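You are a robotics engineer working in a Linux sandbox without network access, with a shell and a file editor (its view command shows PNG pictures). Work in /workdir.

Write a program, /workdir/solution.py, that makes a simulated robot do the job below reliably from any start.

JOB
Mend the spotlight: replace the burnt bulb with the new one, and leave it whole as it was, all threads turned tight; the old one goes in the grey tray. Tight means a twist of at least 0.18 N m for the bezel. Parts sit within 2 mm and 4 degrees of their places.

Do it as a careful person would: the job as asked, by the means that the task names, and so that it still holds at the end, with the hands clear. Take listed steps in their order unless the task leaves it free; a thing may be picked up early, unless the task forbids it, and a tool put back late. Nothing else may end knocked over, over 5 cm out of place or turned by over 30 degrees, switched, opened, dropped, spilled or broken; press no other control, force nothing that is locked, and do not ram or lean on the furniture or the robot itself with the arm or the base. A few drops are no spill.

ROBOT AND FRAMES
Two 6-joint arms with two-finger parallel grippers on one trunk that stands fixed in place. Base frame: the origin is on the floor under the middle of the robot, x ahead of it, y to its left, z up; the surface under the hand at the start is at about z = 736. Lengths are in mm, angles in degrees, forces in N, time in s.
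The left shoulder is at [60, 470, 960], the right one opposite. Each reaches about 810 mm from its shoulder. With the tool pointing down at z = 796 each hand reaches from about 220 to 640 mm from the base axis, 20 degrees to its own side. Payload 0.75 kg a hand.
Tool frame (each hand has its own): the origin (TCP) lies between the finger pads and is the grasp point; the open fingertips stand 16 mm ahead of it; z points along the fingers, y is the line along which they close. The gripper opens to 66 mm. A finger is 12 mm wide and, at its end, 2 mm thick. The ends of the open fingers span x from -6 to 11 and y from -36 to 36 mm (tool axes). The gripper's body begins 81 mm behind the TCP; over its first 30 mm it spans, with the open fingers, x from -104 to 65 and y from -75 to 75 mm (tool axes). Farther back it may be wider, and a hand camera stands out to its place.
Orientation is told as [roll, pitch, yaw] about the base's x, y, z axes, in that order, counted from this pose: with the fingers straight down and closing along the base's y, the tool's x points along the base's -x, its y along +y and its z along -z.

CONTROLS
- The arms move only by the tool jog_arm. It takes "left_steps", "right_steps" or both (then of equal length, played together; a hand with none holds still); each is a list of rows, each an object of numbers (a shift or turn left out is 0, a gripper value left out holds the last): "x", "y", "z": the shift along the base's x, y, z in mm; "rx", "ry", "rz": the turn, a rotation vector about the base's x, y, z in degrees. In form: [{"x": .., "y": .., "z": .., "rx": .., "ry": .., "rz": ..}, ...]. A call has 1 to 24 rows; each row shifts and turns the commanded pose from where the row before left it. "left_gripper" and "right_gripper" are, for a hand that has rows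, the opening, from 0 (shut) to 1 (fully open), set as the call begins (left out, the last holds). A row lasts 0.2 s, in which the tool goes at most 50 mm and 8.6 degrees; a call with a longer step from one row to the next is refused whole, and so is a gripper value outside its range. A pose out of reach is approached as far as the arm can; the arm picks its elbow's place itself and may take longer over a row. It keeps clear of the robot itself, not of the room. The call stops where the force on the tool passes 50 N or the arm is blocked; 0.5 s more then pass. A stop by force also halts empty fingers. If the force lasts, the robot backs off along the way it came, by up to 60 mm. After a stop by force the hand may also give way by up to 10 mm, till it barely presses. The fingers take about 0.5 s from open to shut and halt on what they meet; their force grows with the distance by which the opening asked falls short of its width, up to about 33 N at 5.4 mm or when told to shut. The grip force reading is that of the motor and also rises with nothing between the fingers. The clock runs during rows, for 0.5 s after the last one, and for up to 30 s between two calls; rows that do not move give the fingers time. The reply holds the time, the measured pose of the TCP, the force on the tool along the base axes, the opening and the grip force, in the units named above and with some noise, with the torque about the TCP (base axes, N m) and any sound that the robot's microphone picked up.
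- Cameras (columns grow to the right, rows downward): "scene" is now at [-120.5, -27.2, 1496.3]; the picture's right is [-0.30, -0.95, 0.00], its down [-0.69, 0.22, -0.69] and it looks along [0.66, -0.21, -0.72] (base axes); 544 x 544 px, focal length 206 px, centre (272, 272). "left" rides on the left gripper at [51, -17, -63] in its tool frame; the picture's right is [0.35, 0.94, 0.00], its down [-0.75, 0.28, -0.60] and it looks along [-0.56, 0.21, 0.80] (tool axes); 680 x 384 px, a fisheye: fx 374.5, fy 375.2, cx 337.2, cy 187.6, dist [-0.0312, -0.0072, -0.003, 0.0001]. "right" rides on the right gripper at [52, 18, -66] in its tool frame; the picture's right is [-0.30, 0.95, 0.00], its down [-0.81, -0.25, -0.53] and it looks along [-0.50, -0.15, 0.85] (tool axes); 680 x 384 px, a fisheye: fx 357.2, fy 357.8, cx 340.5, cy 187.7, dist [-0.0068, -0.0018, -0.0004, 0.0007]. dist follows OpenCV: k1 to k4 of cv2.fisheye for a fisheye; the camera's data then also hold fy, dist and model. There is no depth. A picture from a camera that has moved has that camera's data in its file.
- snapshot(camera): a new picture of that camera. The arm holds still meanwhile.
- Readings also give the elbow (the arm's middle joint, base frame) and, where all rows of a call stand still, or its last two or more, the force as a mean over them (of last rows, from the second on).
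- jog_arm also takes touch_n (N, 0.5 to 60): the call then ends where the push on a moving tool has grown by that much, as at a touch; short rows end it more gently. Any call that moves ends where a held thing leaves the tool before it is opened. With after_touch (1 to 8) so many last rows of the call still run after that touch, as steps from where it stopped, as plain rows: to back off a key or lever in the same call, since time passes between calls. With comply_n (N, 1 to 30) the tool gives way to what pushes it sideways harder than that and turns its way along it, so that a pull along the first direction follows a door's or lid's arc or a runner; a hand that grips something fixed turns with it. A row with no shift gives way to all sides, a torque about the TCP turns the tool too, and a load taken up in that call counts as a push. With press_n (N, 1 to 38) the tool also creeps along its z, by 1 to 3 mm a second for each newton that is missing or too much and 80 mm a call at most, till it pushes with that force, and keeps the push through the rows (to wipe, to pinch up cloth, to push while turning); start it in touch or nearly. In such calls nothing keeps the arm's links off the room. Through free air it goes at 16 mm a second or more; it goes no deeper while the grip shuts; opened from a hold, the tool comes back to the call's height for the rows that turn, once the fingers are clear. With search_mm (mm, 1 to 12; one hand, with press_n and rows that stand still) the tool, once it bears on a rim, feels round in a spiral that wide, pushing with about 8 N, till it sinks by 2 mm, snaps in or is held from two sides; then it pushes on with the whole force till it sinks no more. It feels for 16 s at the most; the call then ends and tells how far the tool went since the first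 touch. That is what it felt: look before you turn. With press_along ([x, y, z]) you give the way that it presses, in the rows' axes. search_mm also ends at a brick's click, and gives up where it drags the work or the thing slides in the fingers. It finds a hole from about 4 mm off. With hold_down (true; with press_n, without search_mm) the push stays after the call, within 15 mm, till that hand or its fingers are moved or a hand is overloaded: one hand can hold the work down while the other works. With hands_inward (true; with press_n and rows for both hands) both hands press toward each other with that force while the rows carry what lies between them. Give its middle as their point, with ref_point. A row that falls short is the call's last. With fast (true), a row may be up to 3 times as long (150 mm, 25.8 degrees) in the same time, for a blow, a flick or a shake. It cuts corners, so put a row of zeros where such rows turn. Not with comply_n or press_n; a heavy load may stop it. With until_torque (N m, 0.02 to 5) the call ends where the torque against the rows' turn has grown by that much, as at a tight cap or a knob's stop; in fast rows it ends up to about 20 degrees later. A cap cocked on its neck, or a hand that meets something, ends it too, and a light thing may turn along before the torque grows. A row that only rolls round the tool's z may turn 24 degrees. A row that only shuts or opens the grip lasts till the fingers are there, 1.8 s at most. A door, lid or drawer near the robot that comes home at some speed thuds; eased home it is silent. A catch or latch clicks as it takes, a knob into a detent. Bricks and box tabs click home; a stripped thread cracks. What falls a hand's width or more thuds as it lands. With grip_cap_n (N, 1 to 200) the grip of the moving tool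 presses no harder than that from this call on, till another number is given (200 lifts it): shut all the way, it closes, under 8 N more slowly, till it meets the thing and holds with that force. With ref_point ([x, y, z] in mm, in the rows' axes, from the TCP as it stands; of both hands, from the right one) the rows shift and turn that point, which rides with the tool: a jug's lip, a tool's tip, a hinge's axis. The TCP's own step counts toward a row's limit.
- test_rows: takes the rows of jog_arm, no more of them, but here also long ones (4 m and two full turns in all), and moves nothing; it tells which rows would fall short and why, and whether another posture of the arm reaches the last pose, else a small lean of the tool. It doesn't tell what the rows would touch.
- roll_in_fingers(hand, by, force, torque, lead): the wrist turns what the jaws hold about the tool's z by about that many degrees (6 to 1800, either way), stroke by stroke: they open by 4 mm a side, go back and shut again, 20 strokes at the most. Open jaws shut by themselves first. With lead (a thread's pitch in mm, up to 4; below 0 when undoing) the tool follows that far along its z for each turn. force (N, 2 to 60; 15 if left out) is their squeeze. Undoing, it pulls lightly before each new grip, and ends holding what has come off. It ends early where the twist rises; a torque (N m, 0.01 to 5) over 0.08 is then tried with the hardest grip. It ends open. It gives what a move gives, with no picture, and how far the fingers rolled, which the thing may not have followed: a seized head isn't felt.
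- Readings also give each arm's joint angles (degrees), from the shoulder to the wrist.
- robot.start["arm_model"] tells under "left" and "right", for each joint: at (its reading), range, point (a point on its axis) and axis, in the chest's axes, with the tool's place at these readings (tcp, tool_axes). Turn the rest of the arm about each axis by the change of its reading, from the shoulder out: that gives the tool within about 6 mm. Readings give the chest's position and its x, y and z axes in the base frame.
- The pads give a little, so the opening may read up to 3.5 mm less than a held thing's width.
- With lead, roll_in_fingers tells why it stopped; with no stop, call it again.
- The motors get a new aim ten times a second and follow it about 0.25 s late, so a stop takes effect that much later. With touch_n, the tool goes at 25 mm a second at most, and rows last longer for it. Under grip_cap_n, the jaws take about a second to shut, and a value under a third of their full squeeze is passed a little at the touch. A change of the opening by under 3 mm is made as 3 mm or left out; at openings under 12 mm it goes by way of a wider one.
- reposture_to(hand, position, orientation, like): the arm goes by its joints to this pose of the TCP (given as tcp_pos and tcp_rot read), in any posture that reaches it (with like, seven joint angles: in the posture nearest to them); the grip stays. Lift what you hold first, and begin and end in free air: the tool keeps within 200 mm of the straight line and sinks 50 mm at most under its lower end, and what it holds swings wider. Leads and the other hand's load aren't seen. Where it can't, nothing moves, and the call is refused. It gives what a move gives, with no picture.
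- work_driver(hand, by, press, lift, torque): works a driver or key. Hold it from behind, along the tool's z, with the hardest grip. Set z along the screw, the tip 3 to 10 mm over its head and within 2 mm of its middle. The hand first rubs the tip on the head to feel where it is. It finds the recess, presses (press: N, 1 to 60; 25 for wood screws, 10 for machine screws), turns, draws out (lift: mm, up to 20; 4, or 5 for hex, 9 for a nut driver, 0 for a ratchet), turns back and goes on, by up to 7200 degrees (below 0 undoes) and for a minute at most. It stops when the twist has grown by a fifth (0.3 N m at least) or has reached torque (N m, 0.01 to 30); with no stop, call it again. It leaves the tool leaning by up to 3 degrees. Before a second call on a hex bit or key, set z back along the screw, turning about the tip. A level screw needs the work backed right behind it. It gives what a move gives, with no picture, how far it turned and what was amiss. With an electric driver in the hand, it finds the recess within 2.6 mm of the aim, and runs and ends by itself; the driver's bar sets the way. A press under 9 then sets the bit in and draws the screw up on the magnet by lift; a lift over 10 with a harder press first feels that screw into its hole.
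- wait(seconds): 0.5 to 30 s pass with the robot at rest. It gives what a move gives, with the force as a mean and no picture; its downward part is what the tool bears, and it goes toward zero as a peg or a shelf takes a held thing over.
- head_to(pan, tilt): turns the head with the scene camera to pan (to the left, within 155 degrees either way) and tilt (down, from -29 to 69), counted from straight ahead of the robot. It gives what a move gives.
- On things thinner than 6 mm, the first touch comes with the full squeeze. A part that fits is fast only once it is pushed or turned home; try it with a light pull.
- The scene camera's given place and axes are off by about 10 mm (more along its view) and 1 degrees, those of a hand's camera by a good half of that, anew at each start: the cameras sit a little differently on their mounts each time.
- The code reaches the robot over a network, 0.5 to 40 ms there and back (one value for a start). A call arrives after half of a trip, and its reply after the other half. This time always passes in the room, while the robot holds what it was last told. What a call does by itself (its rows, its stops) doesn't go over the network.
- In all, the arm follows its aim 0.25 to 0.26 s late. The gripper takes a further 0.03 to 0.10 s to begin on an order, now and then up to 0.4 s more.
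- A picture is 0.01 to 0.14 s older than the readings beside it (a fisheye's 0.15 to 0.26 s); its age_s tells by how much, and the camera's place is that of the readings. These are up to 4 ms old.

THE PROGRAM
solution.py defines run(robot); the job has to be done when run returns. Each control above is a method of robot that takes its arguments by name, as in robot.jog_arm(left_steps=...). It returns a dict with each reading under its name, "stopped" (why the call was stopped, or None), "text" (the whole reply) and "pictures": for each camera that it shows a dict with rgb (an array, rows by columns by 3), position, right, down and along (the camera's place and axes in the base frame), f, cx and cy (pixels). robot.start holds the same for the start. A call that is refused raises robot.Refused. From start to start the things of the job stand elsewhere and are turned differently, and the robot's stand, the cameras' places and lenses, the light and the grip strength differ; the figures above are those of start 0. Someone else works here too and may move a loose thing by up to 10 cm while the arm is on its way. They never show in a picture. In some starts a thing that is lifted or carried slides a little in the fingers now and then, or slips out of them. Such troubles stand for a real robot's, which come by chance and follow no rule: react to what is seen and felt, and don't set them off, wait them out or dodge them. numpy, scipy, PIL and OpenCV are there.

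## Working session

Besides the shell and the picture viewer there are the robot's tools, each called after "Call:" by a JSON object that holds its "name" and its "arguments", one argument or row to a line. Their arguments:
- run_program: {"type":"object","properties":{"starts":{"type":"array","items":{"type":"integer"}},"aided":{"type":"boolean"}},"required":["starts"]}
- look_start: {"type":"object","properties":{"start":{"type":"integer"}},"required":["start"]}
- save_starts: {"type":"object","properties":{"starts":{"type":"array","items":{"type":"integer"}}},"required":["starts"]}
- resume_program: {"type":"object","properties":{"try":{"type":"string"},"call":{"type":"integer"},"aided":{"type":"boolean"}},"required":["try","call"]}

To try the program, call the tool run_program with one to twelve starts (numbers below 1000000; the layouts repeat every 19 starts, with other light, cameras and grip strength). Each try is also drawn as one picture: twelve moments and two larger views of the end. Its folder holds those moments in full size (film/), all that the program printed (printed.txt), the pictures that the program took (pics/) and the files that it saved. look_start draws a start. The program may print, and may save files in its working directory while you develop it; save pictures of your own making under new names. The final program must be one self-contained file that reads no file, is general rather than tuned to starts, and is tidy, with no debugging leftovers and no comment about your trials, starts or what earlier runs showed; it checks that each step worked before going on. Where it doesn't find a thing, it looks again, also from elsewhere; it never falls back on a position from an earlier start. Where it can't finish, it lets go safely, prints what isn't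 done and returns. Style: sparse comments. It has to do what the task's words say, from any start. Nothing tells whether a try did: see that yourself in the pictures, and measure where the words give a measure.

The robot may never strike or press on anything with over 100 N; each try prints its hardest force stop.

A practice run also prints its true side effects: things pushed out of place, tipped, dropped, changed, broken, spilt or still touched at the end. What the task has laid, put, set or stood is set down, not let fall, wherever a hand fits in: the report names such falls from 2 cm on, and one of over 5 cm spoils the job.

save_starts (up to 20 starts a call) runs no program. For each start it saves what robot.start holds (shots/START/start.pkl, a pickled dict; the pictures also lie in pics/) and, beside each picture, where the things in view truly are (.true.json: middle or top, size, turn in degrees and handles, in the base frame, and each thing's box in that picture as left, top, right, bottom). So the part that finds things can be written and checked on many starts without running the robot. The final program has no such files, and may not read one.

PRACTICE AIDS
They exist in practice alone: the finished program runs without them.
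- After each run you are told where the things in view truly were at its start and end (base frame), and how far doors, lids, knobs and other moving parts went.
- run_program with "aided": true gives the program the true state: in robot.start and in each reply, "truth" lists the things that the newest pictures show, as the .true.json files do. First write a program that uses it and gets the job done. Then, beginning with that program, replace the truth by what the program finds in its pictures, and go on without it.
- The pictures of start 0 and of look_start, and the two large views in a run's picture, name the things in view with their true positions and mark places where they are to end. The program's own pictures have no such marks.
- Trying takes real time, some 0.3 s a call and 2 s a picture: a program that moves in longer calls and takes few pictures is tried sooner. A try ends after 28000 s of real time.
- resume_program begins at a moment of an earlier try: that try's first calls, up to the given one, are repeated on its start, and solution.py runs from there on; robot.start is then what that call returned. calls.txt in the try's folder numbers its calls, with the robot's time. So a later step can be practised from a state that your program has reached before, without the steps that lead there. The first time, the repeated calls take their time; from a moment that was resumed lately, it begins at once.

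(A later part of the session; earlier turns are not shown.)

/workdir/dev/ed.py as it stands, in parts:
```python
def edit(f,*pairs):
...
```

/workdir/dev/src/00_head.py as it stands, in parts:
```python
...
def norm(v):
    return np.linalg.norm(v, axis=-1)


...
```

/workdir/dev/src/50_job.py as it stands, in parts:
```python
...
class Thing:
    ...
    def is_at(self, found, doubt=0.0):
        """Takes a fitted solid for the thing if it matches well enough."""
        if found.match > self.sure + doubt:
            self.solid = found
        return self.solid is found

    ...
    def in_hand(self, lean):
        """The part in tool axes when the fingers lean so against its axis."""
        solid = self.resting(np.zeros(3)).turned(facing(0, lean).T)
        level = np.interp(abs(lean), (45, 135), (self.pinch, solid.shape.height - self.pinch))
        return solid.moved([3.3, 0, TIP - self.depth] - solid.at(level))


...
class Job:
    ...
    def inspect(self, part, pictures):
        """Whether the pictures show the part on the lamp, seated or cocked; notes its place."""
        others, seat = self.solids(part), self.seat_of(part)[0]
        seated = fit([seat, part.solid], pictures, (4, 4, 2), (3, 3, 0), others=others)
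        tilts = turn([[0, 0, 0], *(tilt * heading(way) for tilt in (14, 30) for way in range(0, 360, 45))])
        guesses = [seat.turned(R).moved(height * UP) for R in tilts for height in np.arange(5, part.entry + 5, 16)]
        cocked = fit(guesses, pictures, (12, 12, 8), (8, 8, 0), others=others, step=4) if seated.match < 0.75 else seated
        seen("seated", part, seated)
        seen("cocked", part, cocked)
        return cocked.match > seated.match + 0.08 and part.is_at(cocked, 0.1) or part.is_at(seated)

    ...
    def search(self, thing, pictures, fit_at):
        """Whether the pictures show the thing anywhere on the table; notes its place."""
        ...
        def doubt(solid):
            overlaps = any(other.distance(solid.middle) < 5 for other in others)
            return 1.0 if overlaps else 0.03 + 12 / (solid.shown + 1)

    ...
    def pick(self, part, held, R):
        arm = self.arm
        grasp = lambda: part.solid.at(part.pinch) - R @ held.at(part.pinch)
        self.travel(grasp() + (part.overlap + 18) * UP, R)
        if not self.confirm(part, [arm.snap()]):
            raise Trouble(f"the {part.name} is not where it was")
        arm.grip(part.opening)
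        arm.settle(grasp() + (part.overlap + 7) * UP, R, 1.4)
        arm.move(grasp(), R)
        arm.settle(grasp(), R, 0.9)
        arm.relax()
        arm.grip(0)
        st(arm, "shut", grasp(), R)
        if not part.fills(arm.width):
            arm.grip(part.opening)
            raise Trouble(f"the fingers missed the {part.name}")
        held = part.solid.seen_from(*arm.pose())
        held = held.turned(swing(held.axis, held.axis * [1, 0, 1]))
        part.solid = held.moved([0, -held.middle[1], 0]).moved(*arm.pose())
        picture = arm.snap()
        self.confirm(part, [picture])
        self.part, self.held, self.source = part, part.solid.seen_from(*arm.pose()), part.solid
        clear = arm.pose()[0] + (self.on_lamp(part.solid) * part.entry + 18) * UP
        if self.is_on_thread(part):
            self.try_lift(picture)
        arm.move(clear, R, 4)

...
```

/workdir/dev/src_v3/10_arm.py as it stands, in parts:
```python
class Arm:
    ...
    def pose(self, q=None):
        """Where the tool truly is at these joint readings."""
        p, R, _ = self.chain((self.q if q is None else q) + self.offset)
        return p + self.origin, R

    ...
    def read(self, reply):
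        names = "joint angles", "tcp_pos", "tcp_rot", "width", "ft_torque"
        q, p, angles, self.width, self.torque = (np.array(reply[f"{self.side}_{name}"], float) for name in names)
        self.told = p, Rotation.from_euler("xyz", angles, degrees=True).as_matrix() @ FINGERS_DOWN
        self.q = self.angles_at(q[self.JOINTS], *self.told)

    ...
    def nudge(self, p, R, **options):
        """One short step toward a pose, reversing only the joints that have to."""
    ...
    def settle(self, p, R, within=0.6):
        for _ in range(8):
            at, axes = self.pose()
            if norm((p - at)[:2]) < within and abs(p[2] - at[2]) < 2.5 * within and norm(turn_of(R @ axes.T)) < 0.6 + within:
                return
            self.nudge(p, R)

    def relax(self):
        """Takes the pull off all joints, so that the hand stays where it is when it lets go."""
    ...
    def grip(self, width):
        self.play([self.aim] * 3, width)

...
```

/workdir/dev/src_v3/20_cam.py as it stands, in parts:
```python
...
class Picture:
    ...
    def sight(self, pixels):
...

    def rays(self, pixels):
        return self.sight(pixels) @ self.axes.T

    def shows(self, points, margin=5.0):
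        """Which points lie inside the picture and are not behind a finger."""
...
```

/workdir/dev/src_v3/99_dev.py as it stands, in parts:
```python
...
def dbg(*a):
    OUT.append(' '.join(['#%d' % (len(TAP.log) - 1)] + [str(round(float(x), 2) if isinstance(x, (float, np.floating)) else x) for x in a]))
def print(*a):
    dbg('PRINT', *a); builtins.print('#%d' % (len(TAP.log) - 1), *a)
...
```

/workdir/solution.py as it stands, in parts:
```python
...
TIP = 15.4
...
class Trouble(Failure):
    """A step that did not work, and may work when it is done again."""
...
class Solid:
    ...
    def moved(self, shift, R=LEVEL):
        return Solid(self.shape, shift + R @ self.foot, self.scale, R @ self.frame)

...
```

```bash
cd /workdir/dev && cat calls.py rep.py; ls /workdir; ls /workdir/runs 2>/dev/null | tail -15
```

```text
import sys,pickle,numpy as np
np.set_printoptions(precision=1, suppress=True, linewidth=200)
log=pickle.load(open(f'/workdir/runs/{sys.argv[1]}/log.pkl','rb'))
for i in range(int(sys.argv[2]),min(len(log),int(sys.argv[3])+1)):
    n,kw,r=log[i]; h='left' if 'left_steps' in kw or kw.get('camera')=='left' or kw.get('hand')=='left' else 'right'; S=kw.get(h+'_steps',[])
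    print(i,n[:4],h[0],len(S),np.array([sum(s[k] for s in S) for k in('x','y','z','rz')]) if S else '',round(66*kw[h+'_gripper']) if h+'_gripper' in kw else '','|',*[r.get(h+'_'+k,'') for k in('tcp_pos','tcp_rot','width','ft_force')],r.get(h+'_ft_torque',[''])[-1],r['stopped'] or '',[(t['name'],t['centre'],t['tilt']) for t in r.get('truth') or [] if t['name'] in sys.argv[4:]] or '')
import sys,glob,pickle,re,numpy as np
np.set_printoptions(precision=1, suppress=True, linewidth=200)
N=['bezel','reflector','lens','burnt bulb','new bulb','scrap tray','lamp body']
for d in sorted(sum([glob.glob(f'/workdir/runs/{a}*' if '_' not in a else f'/workdir/runs/{a}') for a in sys.argv[1:]],[])):
    log=pickle.load(open(d+'/log.pkl','rb')); L=open(d+'/dbg.txt').read().split('\n'); print('==',d.split('/')[-1],len(log))
    T={};first={};ev=[];worst=(0,0,0);F=(0,0); last={}
    for i,(n,kw,r) in enumerate(log):
        h='left' if 'left_steps' in kw or kw.get('camera')=='left' or kw.get('hand')=='left' else 'right'
        if h+'_ft_force' in r: F=max(F,(round(np.linalg.norm(r[h+'_ft_force'])),i)); held=r[h+'_grasp_force']>8
        for t in r.get('truth') or []:
            m=t['name']
            if m not in N: continue
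            first.setdefault(m,t)
            if m in T:
                dv=np.array(t['centre'])-T[m]['centre']
                if np.linalg.norm(dv)>6 and (not held) and (last[m]>i-2 or m in('scrap tray','lamp body') or abs(dv[2])<2): ev.append(f"{i} {m} moved {dv} tilt {t['tilt']}")
                elif t['tilt']>7 and abs(t['tilt']-T[m]['tilt'])>4: ev.append(f"{i} {m} tilt {t['tilt']}")
            T[m]=t; last[m]=i
            if m=='lamp body': worst=max(worst,(t['centre'][2]-first[m]['centre'][2],t['tilt'],i))
    for l in L:
        if 'PRINT' in l or l.startswith('  [') and 'torque' not in l or 'Error' in l or 'Failure:' in l or 'Trouble:' in l: print('  ',l.strip()[:200])
    if ev: print('  events:','; '.join(ev))
    w=[];c=0
    for l in L:
        if re.match(r'#\d+ seat ',l): c+=1
        if re.match(r'#\d+ down ',l) and c: w.append(c-1); c=0
    tw=[float(l.split()[3]) for l in L if re.match(r'#\d+ (run|stop|step) ',l)]
    lo={}
    for l in L:
        m=re.match(r'#(\d+) (seated|hold same|neck|search) ?([a-z ]*) ?\[.*?(?: m |\] )(\d\.\d+)',l)
        if m: k=m[2][:4]+' '+m[3].strip()[:3]; lo[k]=min(lo.get(k,9),float(m[4]))
    print('  lamp lift/tilt',worst,'F',F,'wiggles',w,'twist',tw and (max(tw),tw[-1]),[l[l.index('['):] for l in L if 'END' in l])
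    print('  ',' '.join(f'{k}:{v}' for k,v in lo.items()))
    if all(m in T for m in N):
        c=lambda D,m:np.array(D[m]['centre'])
        print('   final',*[m[:3]+str(c(T,m)-c(T,'lamp body')-c(first,m2)+c(first,'lamp body')) for m,m2 in(('bezel','bezel'),('reflector','reflector'),('lens','lens'),('new bulb','burnt bulb'))],'old',c(T,'burnt bulb')-c(T,'scrap tray'))
__pycache__
dev
pics
runs
shots
solution.py
start0
029_start103
029_start104
029_start105
029_start106
029_start107
029_start108
029_start109
031_start116
031_start117
031_start118
031_start119
031_start122
031_start124
031_start129
031_start130
```

```bash
cd /workdir/dev && python3 calls.py 031_start119 395 440 "lamp body" "burnt bulb" | cut -c1-260; grep -n "PRINT" ../runs/031_start119/dbg.txt; ls ../runs/031_start119 ../runs/031_start119/film
```

```text
395 repo r 0   | [447.7, -76.8, 849.4] [-0.7, -1.6, -6.3] 65.9 [1.4, 2.2, -1.2] -0.02  [('burnt bulb', [370.0, 42.0, 747.0], 90), ('lamp body', [477.0, -82.0, 762.0], 0)]
396 jog_ r 12 [  8.5 -26.3   9.6  50. ]  | [454.7, -102.4, 849.6] [-1.6, -0.5, 43.7] 65.9 [20.7, 20.2, -2.8] -0.08  [('burnt bulb', [370.0, 42.0, 747.0], 90), ('lamp body', [477.0, -82.0, 762.0], 0)]
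397 jog_ r 1 [0. 0. 0. 0.]  | [454.7, -102.4, 849.6] [-1.6, -0.5, 43.7] 65.9 [21.7, 20.2, -3.2] -0.11  [('burnt bulb', [370.0, 42.0, 747.0], 90), ('lamp body', [477.0, -82.0, 762.0], 0)]
398 snap r 0   |       [('burnt bulb', [370.0, 42.0, 747.0], 90), ('lamp body', [477.0, -82.0, 762.0], 0)]
399 repo r 0   | [454.8, -102.7, 848.9] [-1.7, -0.5, 43.8] 65.9 [1.0, 0.1, -1.7] 0.03  [('burnt bulb', [370.0, 42.0, 747.0], 90), ('lamp body', [477.0, -82.0, 762.0], 0)]
400 jog_ r 12 [ 25.  -11.7  -9.5  50. ]  | [479.6, -112.9, 850.4] [-1.4, 0.9, 94.1] 65.9 [-13.5, -11.0, 2.1] -0.02  [('burnt bulb', [370.0, 42.0, 747.0], 90), ('lamp body', [477.0, -82.0, 762.0], 0)]
401 jog_ r 1 [0. 0. 0. 0.]  | [479.6, -112.9, 850.4] [-1.4, 0.9, 94.1] 65.9 [-13.3, -10.6, 1.9] 0.02  [('burnt bulb', [370.0, 42.0, 747.0], 90), ('lamp body', [477.0, -82.0, 762.0], 0)]
402 snap r 0   |       [('burnt bulb', [370.0, 42.0, 747.0], 90), ('lamp body', [477.0, -82.0, 762.0], 0)]
403 repo r 0   | [479.4, -113.7, 850.4] [-1.4, 1.1, 94.1] 65.9 [-8.9, -7.5, -3.8] 0.01  [('burnt bulb', [370.0, 42.0, 747.0], 90), ('lamp body', [477.0, -82.0, 762.0], 0)]
404 jog_ r 19 [ -5.4  29.7 -47.9 -94.3]  | [478.1, -82.3, 817.8] [-1.2, -9.6, -0.6] 65.9 [3.5, 1.6, 5.4] -0.04  [('burnt bulb', [370.0, 42.0, 747.0], 90), ('lamp body', [477.0, -82.0, 762.0], 0)]
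405 jog_ r 1 [0. 0. 0. 0.]  | [478.1, -82.3, 817.8] [-1.2, -9.6, -0.6] 65.9 [2.4, 2.0, 5.6] -0.08  [('burnt bulb', [370.0, 42.0, 747.0], 90), ('lamp body', [477.0, -82.0, 762.0], 0)]
406 snap r 0   |       [('lamp body', [477.0, -82.0, 762.0], 0)]
407 jog_ r 3 [0. 0. 0. 0.] 36 | [477.6, -82.7, 815.9] [-1.2, -9.6, -0.6] 35.9 [5.6, 5.1, 5.6] -0.04  [('lamp body', [477.0, -82.0, 762.0], 0)]
408 jog_ r 3 [ 0.9  1.8 -9.5 -0.2]  | [478.6, -80.0, 808.4] [-0.6, -9.8, -0.6] 35.9 [3.8, 4.2, 5.4] -0.03  [('lamp body', [477.0, -82.0, 762.0], 0)]
409 jog_ r 6 [  0.2  -2.7 -18.1  -0.2]  | [478.5, -79.9, 798.3] [-0.3, -9.7, -0.9] 36.3 [-10.3, -8.6, 12.9] 0.01  [('lamp body', [478.0, -82.0, 762.0], 0)]
410 jog_ r 3 [-0.1 -0.9 -3.6  0.1]  | [478.7, -79.8, 798.3] [-0.2, -9.8, -1.0] 36.3 [-1.7, -0.2, 16.8] -0.1  [('lamp body', [478.0, -82.0, 762.0], 0)]
411 jog_ r 3 [-0.7 -0.6 -3.7  0.4]  | [478.9, -79.8, 798.3] [-0.3, -9.9, -1.0] 36.6 [4.0, 6.0, 20.0] -0.26  [('lamp body', [478.0, -82.0, 762.0], 0)]
412 jog_ r 2 [-0.8 -0.8 -3.7 -0.1]  | [478.9, -79.9, 798.2] [-0.4, -9.9, -0.9] 36.3 [-20.0, -18.6, 19.4] -0.06  [('lamp body', [478.0, -82.0, 762.0], 0)]
413 jog_ r 2 [-0.9 -1.  -3.8 -0. ]  | [478.9, -79.7, 798.2] [-0.4, -9.9, -0.9] 36.6 [-1.9, 1.3, 23.1] -0.2  [('lamp body', [478.0, -82.0, 762.0], 0)]
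414 jog_ r 2 [-0.4 -1.  -3.5  0.1]  | [479.0, -79.8, 798.2] [-0.4, -9.8, -0.9] 36.3 [-21.8, -19.6, 23.8] -0.09  [('lamp body', [478.0, -82.0, 762.0], 0)]
415 jog_ r 2 [-0.9 -0.9 -3.7 -0. ]  | [479.0, -79.7, 798.2] [-0.4, -9.9, -0.9] 36.6 [-4.2, -1.4, 29.0] -0.23  [('lamp body', [478.0, -82.0, 762.0], 0)]
416 jog_ r 2 [-0.8 -0.8 -3.6  0. ]  | [479.0, -79.5, 798.2] [-0.6, -10.1, -1.0] 36.6 [-7.9, -5.5, 29.4] -0.21  [('lamp body', [478.0, -82.0, 762.0], 0)]
417 jog_ r 3 [-1.6 -0.1 -3.5 -0.1]  | [478.9, -79.5, 798.2] [-0.7, -10.1, -0.7] 36.6 [-20.4, -18.8, 30.3] -0.19  [('lamp body', [478.0, -82.0, 762.0], 0)]
418 jog_ r 1 [ 6.9  9.1 31.4  0. ]  | [478.7, -79.7, 798.2] [-0.7, -9.9, -0.6] 36.3 [-17.5, -17.4, 11.2] -0.03  [('lamp body', [478.0, -82.0, 762.0], 0)]
419 jog_ r 3 [0. 0. 0. 0.] 0 | [477.5, -82.2, 791.0] [-1.5, -9.4, -0.5] 0.0 [-19.4, -20.0, 4.7] 0.07  [('lamp body', [478.0, -82.0, 762.0], 0)]
420 jog_ r 3 [0. 0. 0. 0.] 36 | [477.9, -81.4, 792.4] [-1.4, -9.5, -0.5] 11.8 [1.7, 2.0, 1.3] -0.12  [('lamp body', [477.0, -83.0, 762.0], 0)]
421 jog_ r 1 [-1.  -1.9 -5.8  0.1]  | [478.6, -80.8, 792.2] [-1.3, -9.6, -0.5] 11.8 [-16.8, -17.7, 9.4] 0.09  [('lamp body', [477.0, -82.0, 762.0], 0)]
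422 jog_ r 11 [ 4.8  5.3 66.9  0.1]  | [476.8, -82.5, 819.6] [-1.8, -8.7, -0.5] 14.1 [2.9, 2.6, -10.2] 0.02  [('lamp body', [475.0, -84.0, 789.0], 3)]
423 jog_ r 3 [0. 0. 0. 0.] 66 | [477.6, -81.8, 824.0] [-1.8, -8.7, -0.3] 14.4 [4.3, 5.1, -6.3] 0.02  [('lamp body', [476.0, -84.0, 793.0], 3)]
424 repo r 0   | [476.7, -81.4, 822.2] [-1.7, -8.4, -0.4] 14.4 [-17.5, -15.8, 0.1] 0.04  [('lamp body', [475.0, -83.0, 791.0], 3)]
425 jog_ r 6 [-31.9   7.9  37.3  -5.6]  | [443.5, -77.7, 835.4] [-1.4, -0.7, -6.3] 14.4 [3.7, 4.6, -7.8] 0.01  [('lamp body', [438.0, -78.0, 806.0], 5)]
426 jog_ r 1 [0. 0. 0. 0.]  | [443.8, -77.4, 835.4] [-1.3, -0.8, -6.3] 14.4 [17.7, 17.3, -4.3] -0.01  [('lamp body', [438.0, -78.0, 806.0], 5)]
427 snap r 0   |       [('burnt bulb', [370.0, 42.0, 747.0], 90), ('lamp body', [438.0, -78.0, 806.0], 5)]
428 repo r 0   | [444.3, -76.4, 835.6] [-1.0, -0.9, -6.4] 14.4 [-3.7, -4.2, 2.9] -0.1  [('burnt bulb', [370.0, 42.0, 747.0], 90), ('lamp body', [438.0, -77.0, 806.0], 5)]
429 jog_ r 12 [ 14.5 -23.3  25.4  50.2]  | [456.5, -101.7, 836.7] [-1.7, -0.5, 44.3] 14.4 [21.5, 21.0, -4.6] 0.02  [('burnt bulb', [370.0, 42.0, 747.0], 90), ('lamp body', [452.0, -106.0, 807.0], 4)]
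430 jog_ r 1 [0. 0. 0. 0.]  | [455.7, -101.7, 837.0] [-1.5, -0.3, 44.1] 14.4 [14.8, 15.7, -4.9] -0.05  [('burnt bulb', [370.0, 42.0, 747.0], 90), ('lamp body', [452.0, -106.0, 807.0], 4)]
431 snap r 0   |       [('burnt bulb', [370.0, 42.0, 747.0], 90), ('lamp body', [452.0, -106.0, 807.0], 4)]
432 repo r 0   | [455.3, -101.5, 836.8] [-1.4, -0.3, 44.2] 14.4 [-18.5, -18.4, -0.7] -0.01  [('burnt bulb', [370.0, 42.0, 747.0], 90), ('lamp body', [451.0, -106.0, 807.0], 5)]
433 jog_ r 13 [ 22.7 -12.9 -16.6  49.7]  | [478.0, -113.2, 819.8] [0.3, 2.3, 93.8] 14.4 [-5.2, -3.7, 2.4] -0.01  [('burnt bulb', [370.0, 42.0, 747.0], 90), ('lamp body', [477.0, -120.0, 790.0], 6)]
434 jog_ r 1 [0. 0. 0. 0.]  | [478.6, -113.2, 819.7] [0.2, 2.2, 94.0] 14.4 [-12.0, -9.5, 0.3] -0.03  [('burnt bulb', [370.0, 42.0, 747.0], 90), ('lamp body', [478.0, -120.0, 790.0], 6)]
435 snap r 0   |       [('lamp body', [478.0, -120.0, 790.0], 6)]
436 repo r 0   | [478.5, -113.9, 819.6] [0.3, 2.3, 93.8] 14.4 [-15.5, -14.2, -1.4] -0.03  [('lamp body', [478.0, -121.0, 790.0], 6)]
437 jog_ r 23 [-178.3   17.4   84.9  -83. ]  | [304.3, -95.9, 897.8] [-0.3, -1.5, 10.7] 14.8 [10.7, 15.8, -2.7] 0.02  [('lamp body', [299.0, -97.0, 868.0], 4)]
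438 jog_ r 1 [0. 0. 0. 0.]  | [303.6, -96.4, 897.7] [-0.5, -1.4, 10.8] 14.8 [8.6, 15.4, -2.9] -0.03  [('lamp body', [297.0, -98.0, 867.0], 4)]
439 snap r 0   |       [('burnt bulb', [370.0, 42.0, 747.0], 90), ('lamp body', [297.0, -98.0, 867.0], 4)]
440 repo r 0   | [303.8, -96.6, 897.7] [-0.6, -1.4, 10.8] 14.8 [-4.4, -7.7, -3.2] 0.02  [('burnt bulb', [370.0, 42.0, 747.0], 90), ('lamp body', [298.0, -98.0, 867.0], 4)]
21:#122 PRINT Trying again: the bezel still hangs on its thread
101:#383 PRINT EMULATED topple burnt bulb 9
102:#386 PRINT Trying again: the held thing left the tool
112:#420 PRINT Trying again: the fingers missed the burnt bulb
128:#517 PRINT Trying again: the burnt bulb is not where it was
153:#703 PRINT Trying again: the burnt bulb is not where it was
174:#880 PRINT Giving up: the new bulb was not found. Not done: putting the burnt bulb in the tray, fitting the new bulb, closing the lamp tight, checking the tray.
../runs/031_start119:
calls.txt
dbg.txt
film
film.png
log.pkl
pics
printed.txt
solution.py
state.pkl

../runs/031_start119/film:
00_0s.png
01_32s.png
02_91s.png
03_158s.png
04_249s.png
05_359s.png
06_559s.png
07_768s.png
08_950s.png
09_1114s.png
10_1374s.png
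11_1548s.png
```

```bash
cd /workdir/dev && cat > t_m.py <<'E'
import glob,re,collections,numpy as np,pickle
np.set_printoptions(precision=2, suppress=True, linewidth=200)
D=collections.defaultdict(list)
for d in sorted(glob.glob('/workdir/runs/02[5-7]*')):
    for l in open(d+'/dbg.txt'):
        m=re.match(r'#(\d+) (confirm|seated|search|hold same) ([a-z ]+) \[.*? m (\d\.\d+)(?: err \[(.*?)\])?',l)
        if m and m[5]:
            e=np.linalg.norm(np.array(m[5].split(),float)[:2])
            if e<5: D[m[2],m[3]].append(float(m[4]))
        m=re.match(r'#(\d+) shut \[(.*?)\]',l)
        if m: D['shut','z'].append(-abs(float(m[2].split()[2])))
for k,v in sorted(D.items()): print(k,len(v),np.sort(v)[:8],np.median(v))
E
python3 t_m.py; sed -n 100,130p ../runs/031_start119/dbg.txt | cut -c1-200
```

```text
('confirm', 'bezel') 972 [0.41 0.45 0.52 0.53 0.54 0.56 0.59 0.6 ] 0.8
('confirm', 'burnt bulb') 212 [0.35 0.36 0.39 0.41 0.43 0.45 0.45 0.46] 0.75
('confirm', 'new bulb') 243 [0.16 0.21 0.22 0.24 0.24 0.25 0.27 0.28] 0.74
('confirm', 'reflector') 282 [0.38 0.38 0.39 0.4  0.41 0.43 0.43 0.43] 0.54
('confirm', 'scrap tray') 244 [0.   0.3  0.32 0.35 0.35 0.35 0.36 0.36] 0.64
('hold same', 'bezel') 80 [0.43 0.44 0.44 0.45 0.46 0.53 0.56 0.59] 0.76
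('hold same', 'burnt bulb') 32 [0.43 0.45 0.54 0.54 0.55 0.55 0.56 0.56] 0.6
('hold same', 'new bulb') 41 [0.17 0.28 0.54 0.55 0.55 0.55 0.57 0.57] 0.68
('hold same', 'reflector') 61 [0.35 0.36 0.37 0.38 0.39 0.4  0.41 0.42] 0.5
('search', 'bezel') 2 [0.76 0.87] 0.815
('search', 'new bulb') 31 [0.69 0.7  0.71 0.72 0.73 0.74 0.74 0.74] 0.76
('search', 'scrap tray') 28 [0.62 0.62 0.67 0.67 0.67 0.68 0.68 0.69] 0.71
('seated', 'bezel') 55 [0.7  0.74 0.74 0.75 0.76 0.76 0.77 0.77] 0.81
('seated', 'burnt bulb') 28 [0.51 0.52 0.53 0.53 0.54 0.54 0.55 0.55] 0.5700000000000001
('seated', 'new bulb') 27 [0.63 0.64 0.66 0.66 0.67 0.67 0.67 0.68] 0.7
('seated', 'reflector') 55 [0.47 0.47 0.48 0.48 0.48 0.49 0.49 0.49] 0.54
('shut', 'z') 168 [-2.3 -2.  -2.  -1.9 -1.9 -1.8 -1.7 -1.7] -0.6
#378 confirm burnt bulb [473.9 -77.2 769.5] d [ 0.  -0.3  0. ] tilt 0.3 m 0.53 err [0.6 0.  0.3] tt 0 
#383 PRINT EMULATED topple burnt bulb 9
#386 PRINT Trying again: the held thing left the tool
#402 seated burnt bulb [470.7 -80.5 764.4] d [-3.2 -3.3 -5.1] tilt 0.5 m 0.32 err [ 104.2 -127.4   33.2] tt 90 
#402 cocked burnt bulb [477.3 -71.9 762.1] d [ 3.4  5.3 -7.5] tilt 31.8 m 0.49 err [ 107.1 -123.4   29.1] tt 90 
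#402 confirm scrap tray [ 359.9 -162.4  733.6] d [0.1 2.5 0. ] tilt 0.0 m 0.63 err [ 0.6 -0.3  1.9] tt 0 
#402 confirm new bulb [ 439.7 -160.9  731.8] d [ 0.  0. -0.] tilt 0.0 m 0.71 err [ 0.4 -0.7  0.5] tt 0 
#402 confirm bezel [371.9 -28.  732.3] d [ 0.3 -0.3  0. ] tilt 0.0 m 0.81 err [-0.4 -0.9  0.7] tt 0 
#402 confirm reflector [ 482.5 -228.8  732.3] d [ 0.2 -0.  -0. ] tilt 0.0 m 0.54 err [1.2 0.3 3.8] tt 0 
#402 plan burnt bulb 5.68 ('right', 8, -1, array([ 359.9, -162.4,  736.3]))
#406 confirm burnt bulb [477.4 -71.4 762.1] d [0.1 0.5 0. ] tilt 31.8 m 0.37 err [ 107.2 -123.    29.1] tt 90 old
#419 shut [-0.4 -1.3  0.1] [-0.8  0.   0.2] w 0.0 Tz 0.07
#420 PRINT Trying again: the fingers missed the burnt bulb
#435 seated burnt bulb [482.  -75.5 759.9] d [ 4.7 -4.1 -2.2] tilt 32.3 m 0.28 err [ 111.7 -127.1   26.9] tt 90 old
#435 cocked burnt bulb [472.3 -88.1 761.1] d [ -5.1 -16.7  -1. ] tilt 19.0 m 0.29 err [ 109.2 -133.    29.2] tt 90 old
#435 search burnt bulb [ 531.1 -117.9  732.3] d [ 53.7 -46.5 -29.8] tilt 0.0 m 0.17 err [ 164.8 -164.7    1.1] tt 90 old
#451 search burnt bulb [ 498.3 -149.1  732.4] d [ 20.9 -77.7 -29.7] tilt 0.0 m 0.21 err [ 132.  -196.     1.1] tt 90 old
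#467 search burnt bulb [ 328.7 -122.4  736.5] d [-148.6  -51.   -25.6] tilt 0.0 m 0.19 err [ -37.6 -169.2    5.3] tt 90 old
#484 search burnt bulb [ 326.3 -202.8  736.4] d [-151.1 -131.5  -25.7] tilt 0.0 m 0.24 err [ -40.1 -249.7    5.2] tt 90 old
#504 search burnt bulb [366.4  43.9 733.4] d [-111.   115.3  -28.7] tilt 0.0 m 0.44 err [ 0.  -2.9  2.1] tt 90 
#504 confirm scrap tray [ 359.8 -161.7  733.6] d [-0.1  0.7  0. ] tilt 0.0 m 0.56 err [0.5 0.4 1.9] tt 0 
#504 confirm new bulb [ 439.9 -160.7  731.8] d [0.2 0.1 0. ] tilt 0.0 m 0.26 err [ 0.5 -0.6  0.5] tt 0 
#508 confirm new bulb [ 440.8 -160.9  731.8] d [ 1.1 -0.  -0. ] tilt 0.0 m 0.79 err [ 1.5 -0.8  0.5] tt 0 
#508 confirm bezel [372.4 -28.5 732.5] d [ 0.5 -0.5  0.1] tilt 0.0 m 0.61 err [ 0.1 -1.4  0.9] tt 0 
#508 confirm reflector [ 483.  -228.3  732.3] d [0.5 0.5 0. ] tilt 0.0 m 0.50 err [1.7 0.8 3.8] tt 0 
#508 confirm burnt bulb [366.3  43.8 733.4] d [-0.1 -0.2  0. ] tilt 0.0 m 0.44 err [-0.  -3.1  2.2] tt 90 old
#508 plan burnt bulb 7.93 ('right', 8, 59, array([ 359.8, -161.7,  736.3]))
#517 confirm burnt bulb [372.4  49.9 733.4] d [ 6.1  6.1 -0. ] tilt 0.0 m 0.15 err [ 6.1 -1.   2.2] tt 90 
#517 PRINT Trying again: the burnt bulb is not where it was
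#524 confirm burnt bulb [360.3  37.8 733.4] d [-6. -6.  0.] tilt 0.0 m 0.00 err [ -6.  -11.1   2.2] tt 90 old
#528 confirm burnt bulb [360.3  37.8 733.4] d [-6. -6.  0.] tilt 0.0 m 0.00 err [ -6.  -11.1   2.2] tt 90 old
```

```bash
cd /workdir/dev && sed -n 270,292p src/50_job.py; grep -n "PRINT" ../runs/031_start117/dbg.txt; grep -n "EMULATED" -A28 ../runs/031_start117/dbg.txt | cut -c1-210
```

```text
        skins = [solid.skin() for solid in self.solids(self.part)]
        return np.vstack([self.bench.clutter, *skins])

    def gap(self, p, R, points):
        local = (points - p) @ R
        return min(hand_gap(self.arm, local, self.arm.width), self.held.distance(local).min() if self.part else np.inf)

    def travel(self, p, R):
        """Goes up, over and down, high enough to clear everything."""
        arm, points = self.arm, self.obstacles()
        arm.anchor()
        ends = [arm.pose(), (p, R)]
        room = [self.gap(*end, points) - 1 for end in ends]

        def clear(at, axes, margin):
            return self.gap(at, axes, points) > min(margin, *(gap + 0.3 * norm(at - end[0]) for gap, end in zip(room, ends)))

        for margin, height in itertools.product((18, 10, 3), max(ends[0][0][2], p[2]) + np.arange(0, 200, 15)):
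            corners = [arm.q, *(arm.solve(arm.within_reach(np.r_[at[:2], height], axes), axes) for at, axes in ends), arm.solve(p, R)]
            if all(q is not None for q in corners) and all(clear(*arm.pose(q), margin) for q in joint_path(corners)):
                dbg("tight travel", margin) if margin < 18 else None
                return arm.follow(joint_path(corners))
        raise Trouble(f"there is no clear way for the {arm.side} hand")
21:#125 PRINT Trying again: the bezel still hangs on its thread
121:#441 PRINT EMULATED topple new bulb 3
122:#444 PRINT Trying again: the held thing left the tool
146:#581 PRINT Trying again: the left arm stopped: stopped in row 6 (left hand): the held thing left the tool; the commanded pose is now the measured one
158:#704 PRINT Giving up: the new bulb was not found. Not done: fitting the new bulb, closing the lamp tight, checking the tray.
121:#441 PRINT EMULATED topple new bulb 3
122-#444 PRINT Trying again: the held thing left the tool
123-#452 confirm new bulb [406.8 144.2 743.4] d [6.1 6.  0. ] tilt 0.0 m 0.03 err [-20.5 102.9   0.4] tt 90 
124-#456 confirm new bulb [406.9 142.5 743.4] d [6.2 4.3 0. ] tilt 0.0 m 0.04 err [-20.3 101.2   0.4] tt 90 
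125-#460 confirm new bulb [402.7 133.9 743.4] d [ 2.  -4.4  0. ] tilt 0.0 m 0.05 err [-24.6  92.5   0.4] tt 90 
126-#460 search new bulb [427.1  44.1 744.1] d [ 26.4 -94.1   0.7] tilt 0.0 m 0.44 err [-0.1  2.7  1.1] tt 90 
127-#480 search new bulb [429.2  37.9 743.8] d [  28.5 -100.3    0.4] tilt 0.0 m 0.37 err [ 1.9 -3.4  0.8] tt 90 
128-#496 search new bulb [429.4  39.8 743.2] d [ 28.7 -98.5  -0.2] tilt 0.0 m 0.35 err [ 2.1 -1.6  0.1] tt 90 
129-#513 search new bulb [428.1  41.5 743.8] d [ 27.3 -96.7   0.4] tilt 0.0 m 0.35 err [0.8 0.2 0.8] tt 90 
130-#533 search new bulb [429.4  39.8 743.2] d [ 28.7 -98.5  -0.2] tilt 0.0 m 0.35 err [ 2.1 -1.6  0.1] tt 90 
131-#549 search new bulb [429.4  38.8 743.7] d [ 28.6 -99.4   0.3] tilt 0.0 m 0.34 err [ 2.1 -2.5  0.7] tt 90 
132-#566 search new bulb [428.1  44.2 743.5] d [ 27.3 -94.    0.1] tilt 0.0 m 0.34 err [0.8 2.8 0.5] tt 90 
133-#566 search new bulb [438.8  44.7 754.6] d [ 38.1 -93.5  11.2] tilt 90.0 m 0.60 err [-0.4 -0.6 -1. ] tt 90 
134-#566 white 10.3
135-#566 confirm scrap tray [ 425.6 -192.9  743.1] d [0.1 0.  0. ] tilt 0.0 m 0.64 err [ 0.4 -0.2 -0.5] tt 0 
136-#566 confirm new bulb [438.8  44.6 754.6] d [-0.  -0.1 -0. ] tilt 90.0 m 0.58 err [-0.4 -0.6 -1. ] tt 90 
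137-#566 confirm bezel [350.2  27.8 743.7] d [-0.  -0.3 -0.2] tilt 0.0 m 0.78 err [-1.1 -0.5 -0.3] tt 0 
138-#566 confirm reflector [358.6 -79.2 743.9] d [-0.1 -0.5 -0.1] tilt 0.0 m 0.53 err [-0.6 -0.6  4.2] tt 0 
139-#566 confirm burnt bulb [ 427.7 -192.   748. ] d [-0.2 -0.1 -0. ] tilt 0.0 m 0.62 err [ 0.4  0.6 -0.1] tt 0 
140-#566 plan new bulb inf None
141-#566 plan new bulb 51.18 ('left', 66, -162, array([324.3, -32.2, 744. ]))
142-#571 confirm new bulb [438.   45.5 754.6] d [-0.8  0.9 -0. ] tilt 90.0 m 0.50 err [-1.2  0.2 -1. ] tt 90 
143-#576 shut [-0.2 -0.7  1.5] [-0.2  0.2 -0.1] w 22.7 Tz -0.11
144-#578 confirm new bulb [438.   44.8 754.6] d [-0.2 -0.  -0. ] tilt 90.0 m 0.48 err [-1.2  0.5 -1. ] tt 90 
145-  [581 jog_arm] ['stopped in row 6 (left hand): the held thing left the tool; the commanded pose is now the measured one']
146-#581 PRINT Trying again: the left arm stopped: stopped in row 6 (left hand): the held thing left the tool; the commanded pose is now the measured one
147-#589 confirm new bulb [431.3  37.3 754.6] d [-6.7 -7.5  0. ] tilt 90.0 m 0.07 err [26.1 33.1 -1. ] tt 90 
148-#593 confirm new bulb [429.6  41.6 754.6] d [-8.5 -3.1 -0. ] tilt 90.0 m 0.09 err [24.3 37.4 -1. ] tt 90 
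149-#597 confirm new bulb [440.4  37.1 754.6] d [ 2.4 -7.6  0. ] tilt 90.0 m 0.10 err [35.2 32.9 -1. ] tt 90 
```

```bash
cd /workdir/dev && cp -r src src_v4 && python3 - <<'E'
from ed import edit
edit('src/10_arm.py',
'''        for _ in range(8):
            at, axes = self.pose()
''','''        sag = self.sag.copy()
        for nudges in range(8):
            at, axes = self.pose()
''',
'''                return
            self.nudge(p, R)
''','''                return
            if nudges > 2 and at[2] > p[2] + 4:
                self.sag = sag
                raise Trouble(f"the {self.side} hand came down on something")
            self.nudge(p, R)
''')
edit('src/50_job.py',
'''        if found.match > self.sure + doubt:''','''        if found.match > (0.38 if found.quarters == 1 else self.sure) + doubt:''',
'''        return solid.moved([3.3, 0, TIP - self.depth] - solid.at(level))''',
'''        depth = self.depth + 2 * (45 < abs(lean) < 135)
        return solid.moved([3.3, 0, TIP - depth] - solid.at(level))''',
'''        return cocked.match > seated.match + 0.08 and part.is_at(cocked, 0.1) or part.is_at(seated)''',
'''        likelier = cocked.match > seated.match + 0.08 and cocked.middle[2] > seat.middle[2]
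        return likelier and part.is_at(cocked, 0.1) or part.is_at(seated)''',
'''0.03 + 12 / (solid.shown + 1)''','''(0.11 if thing is self.old and not solid.quarters else 0.03) + 12 / (solid.shown + 1)''',
'''            arm.grip(part.opening)
            raise Trouble(f"the fingers missed the {part.name}")''',
'''            # Shut fingers may stand in a bore, where they would wedge if they opened.
            if arm.width > 3:
                arm.grip(part.opening)
            raise Trouble(f"the fingers missed the {part.name}")''')
E
cat > final.py <<'E'
import re,glob,ast
s=''.join(open(f).read() for f in sorted(glob.glob('/workdir/dev/src/[0-8]*.py')))
s=''.join(l for l in s.splitlines(True) if not re.match(r'\s+(dbg|seen|st|frame)\(',l))
ast.parse(s); open('/workdir/solution.py','w').write(s); print(len(s.splitlines()),'lines', max(map(len,s.splitlines())))
import builtins,symtable
t=symtable.symtable(s,'s','exec'); top={x.get_name() for x in t.get_symbols() if x.is_assigned() or x.is_imported()}; used=set()
def walk(t):
    for x in t.get_symbols():
        if x.is_referenced() and (x.is_global() or t.get_type()=='module'):
            used.add(x.get_name())
        if t.get_type()=='function' and x.is_local() and not x.is_referenced() and x.get_name() not in ('_','self') and not any(x.get_name() in c.get_frees() for c in t.get_children() if c.get_type()=='function'): print('unused local',t.get_name(),x.get_name())
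    for c in t.get_children(): walk(c)
walk(t); print('undefined',used-top-set(dir(builtins)),'unused',top-used)
for m in set(re.findall(r'    def (\w+)\(self',s)):
    if not re.search(r'\.'+m+r'\b',s) and m!='__init__': print('unused method',m)
E
python3 final.py | grep -v "\.0$"
```

```text
1493 lines 144
unused local best_views skin
unused local lambda tint
unused local __init__ ring
unused local solids without
unused local fit_standing place
unused local fit_lying place
unused local search fit_at
unused local check_hold pinch
undefined set() unused {'run'}
unused method raysTraceback (most recent call last):
  File "<stdin>", line 2, in <module>
  File "/workdir/dev/ed.py", line 2, in edit
    s=open('/workdir/dev/src/'+f).read()
      ~~~~^^^^^^^^^^^^^^^^^^^^^^^
FileNotFoundError: [Errno 2] No such file or directory: '/workdir/dev/src/src/10_arm.py'
```

```bash
cd /workdir/dev && grep -n "\.rays(" *.py | head; python3 - <<'E'
from ed import edit
edit('10_arm.py',
'''        for _ in range(8):
            at, axes = self.pose()
''','''        sag = self.sag.copy()
        for nudges in range(8):
            at, axes = self.pose()
''',
'''                return
            self.nudge(p, R)
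''','''                return
            if nudges > 2 and at[2] > p[2] + 4:
                self.sag = sag
                raise Trouble(f"the {self.side} hand came down on something")
            self.nudge(p, R)
''')
edit('20_cam.py','''    def rays(self, pixels):
        return self.sight(pixels) @ self.axes.T

''','')
edit('50_job.py',
'''        if found.match > self.sure + doubt:''','''        if found.match > (0.38 if found.quarters == 1 else self.sure) + doubt:''',
'''        return solid.moved([3.3, 0, TIP - self.depth] - solid.at(level))''',
'''        depth = self.depth + 2 * (45 < abs(lean) < 135)
        return solid.moved([3.3, 0, TIP - depth] - solid.at(level))''',
'''        return cocked.match > seated.match + 0.08 and part.is_at(cocked, 0.1) or part.is_at(seated)''',
'''        likelier = cocked.match > seated.match + 0.08 and cocked.middle[2] > seat.middle[2]
        return likelier and part.is_at(cocked, 0.1) or part.is_at(seated)''',
'''0.03 + 12 / (solid.shown + 1)''','''(0.11 if thing is self.old and not solid.quarters else 0.03) + 12 / (solid.shown + 1)''',
'''            arm.grip(part.opening)
            raise Trouble(f"the fingers missed the {part.name}")''',
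'''            # Shut fingers may stand in a bore, where they would wedge if they opened.
            if arm.width > 3:
                arm.grip(part.opening)
            raise Trouble(f"the fingers missed the {part.name}")''')
E
sed -i '/unused local/d' final.py; python3 final.py
```

```text
1498 lines 144
undefined set() unused {'run'}
```

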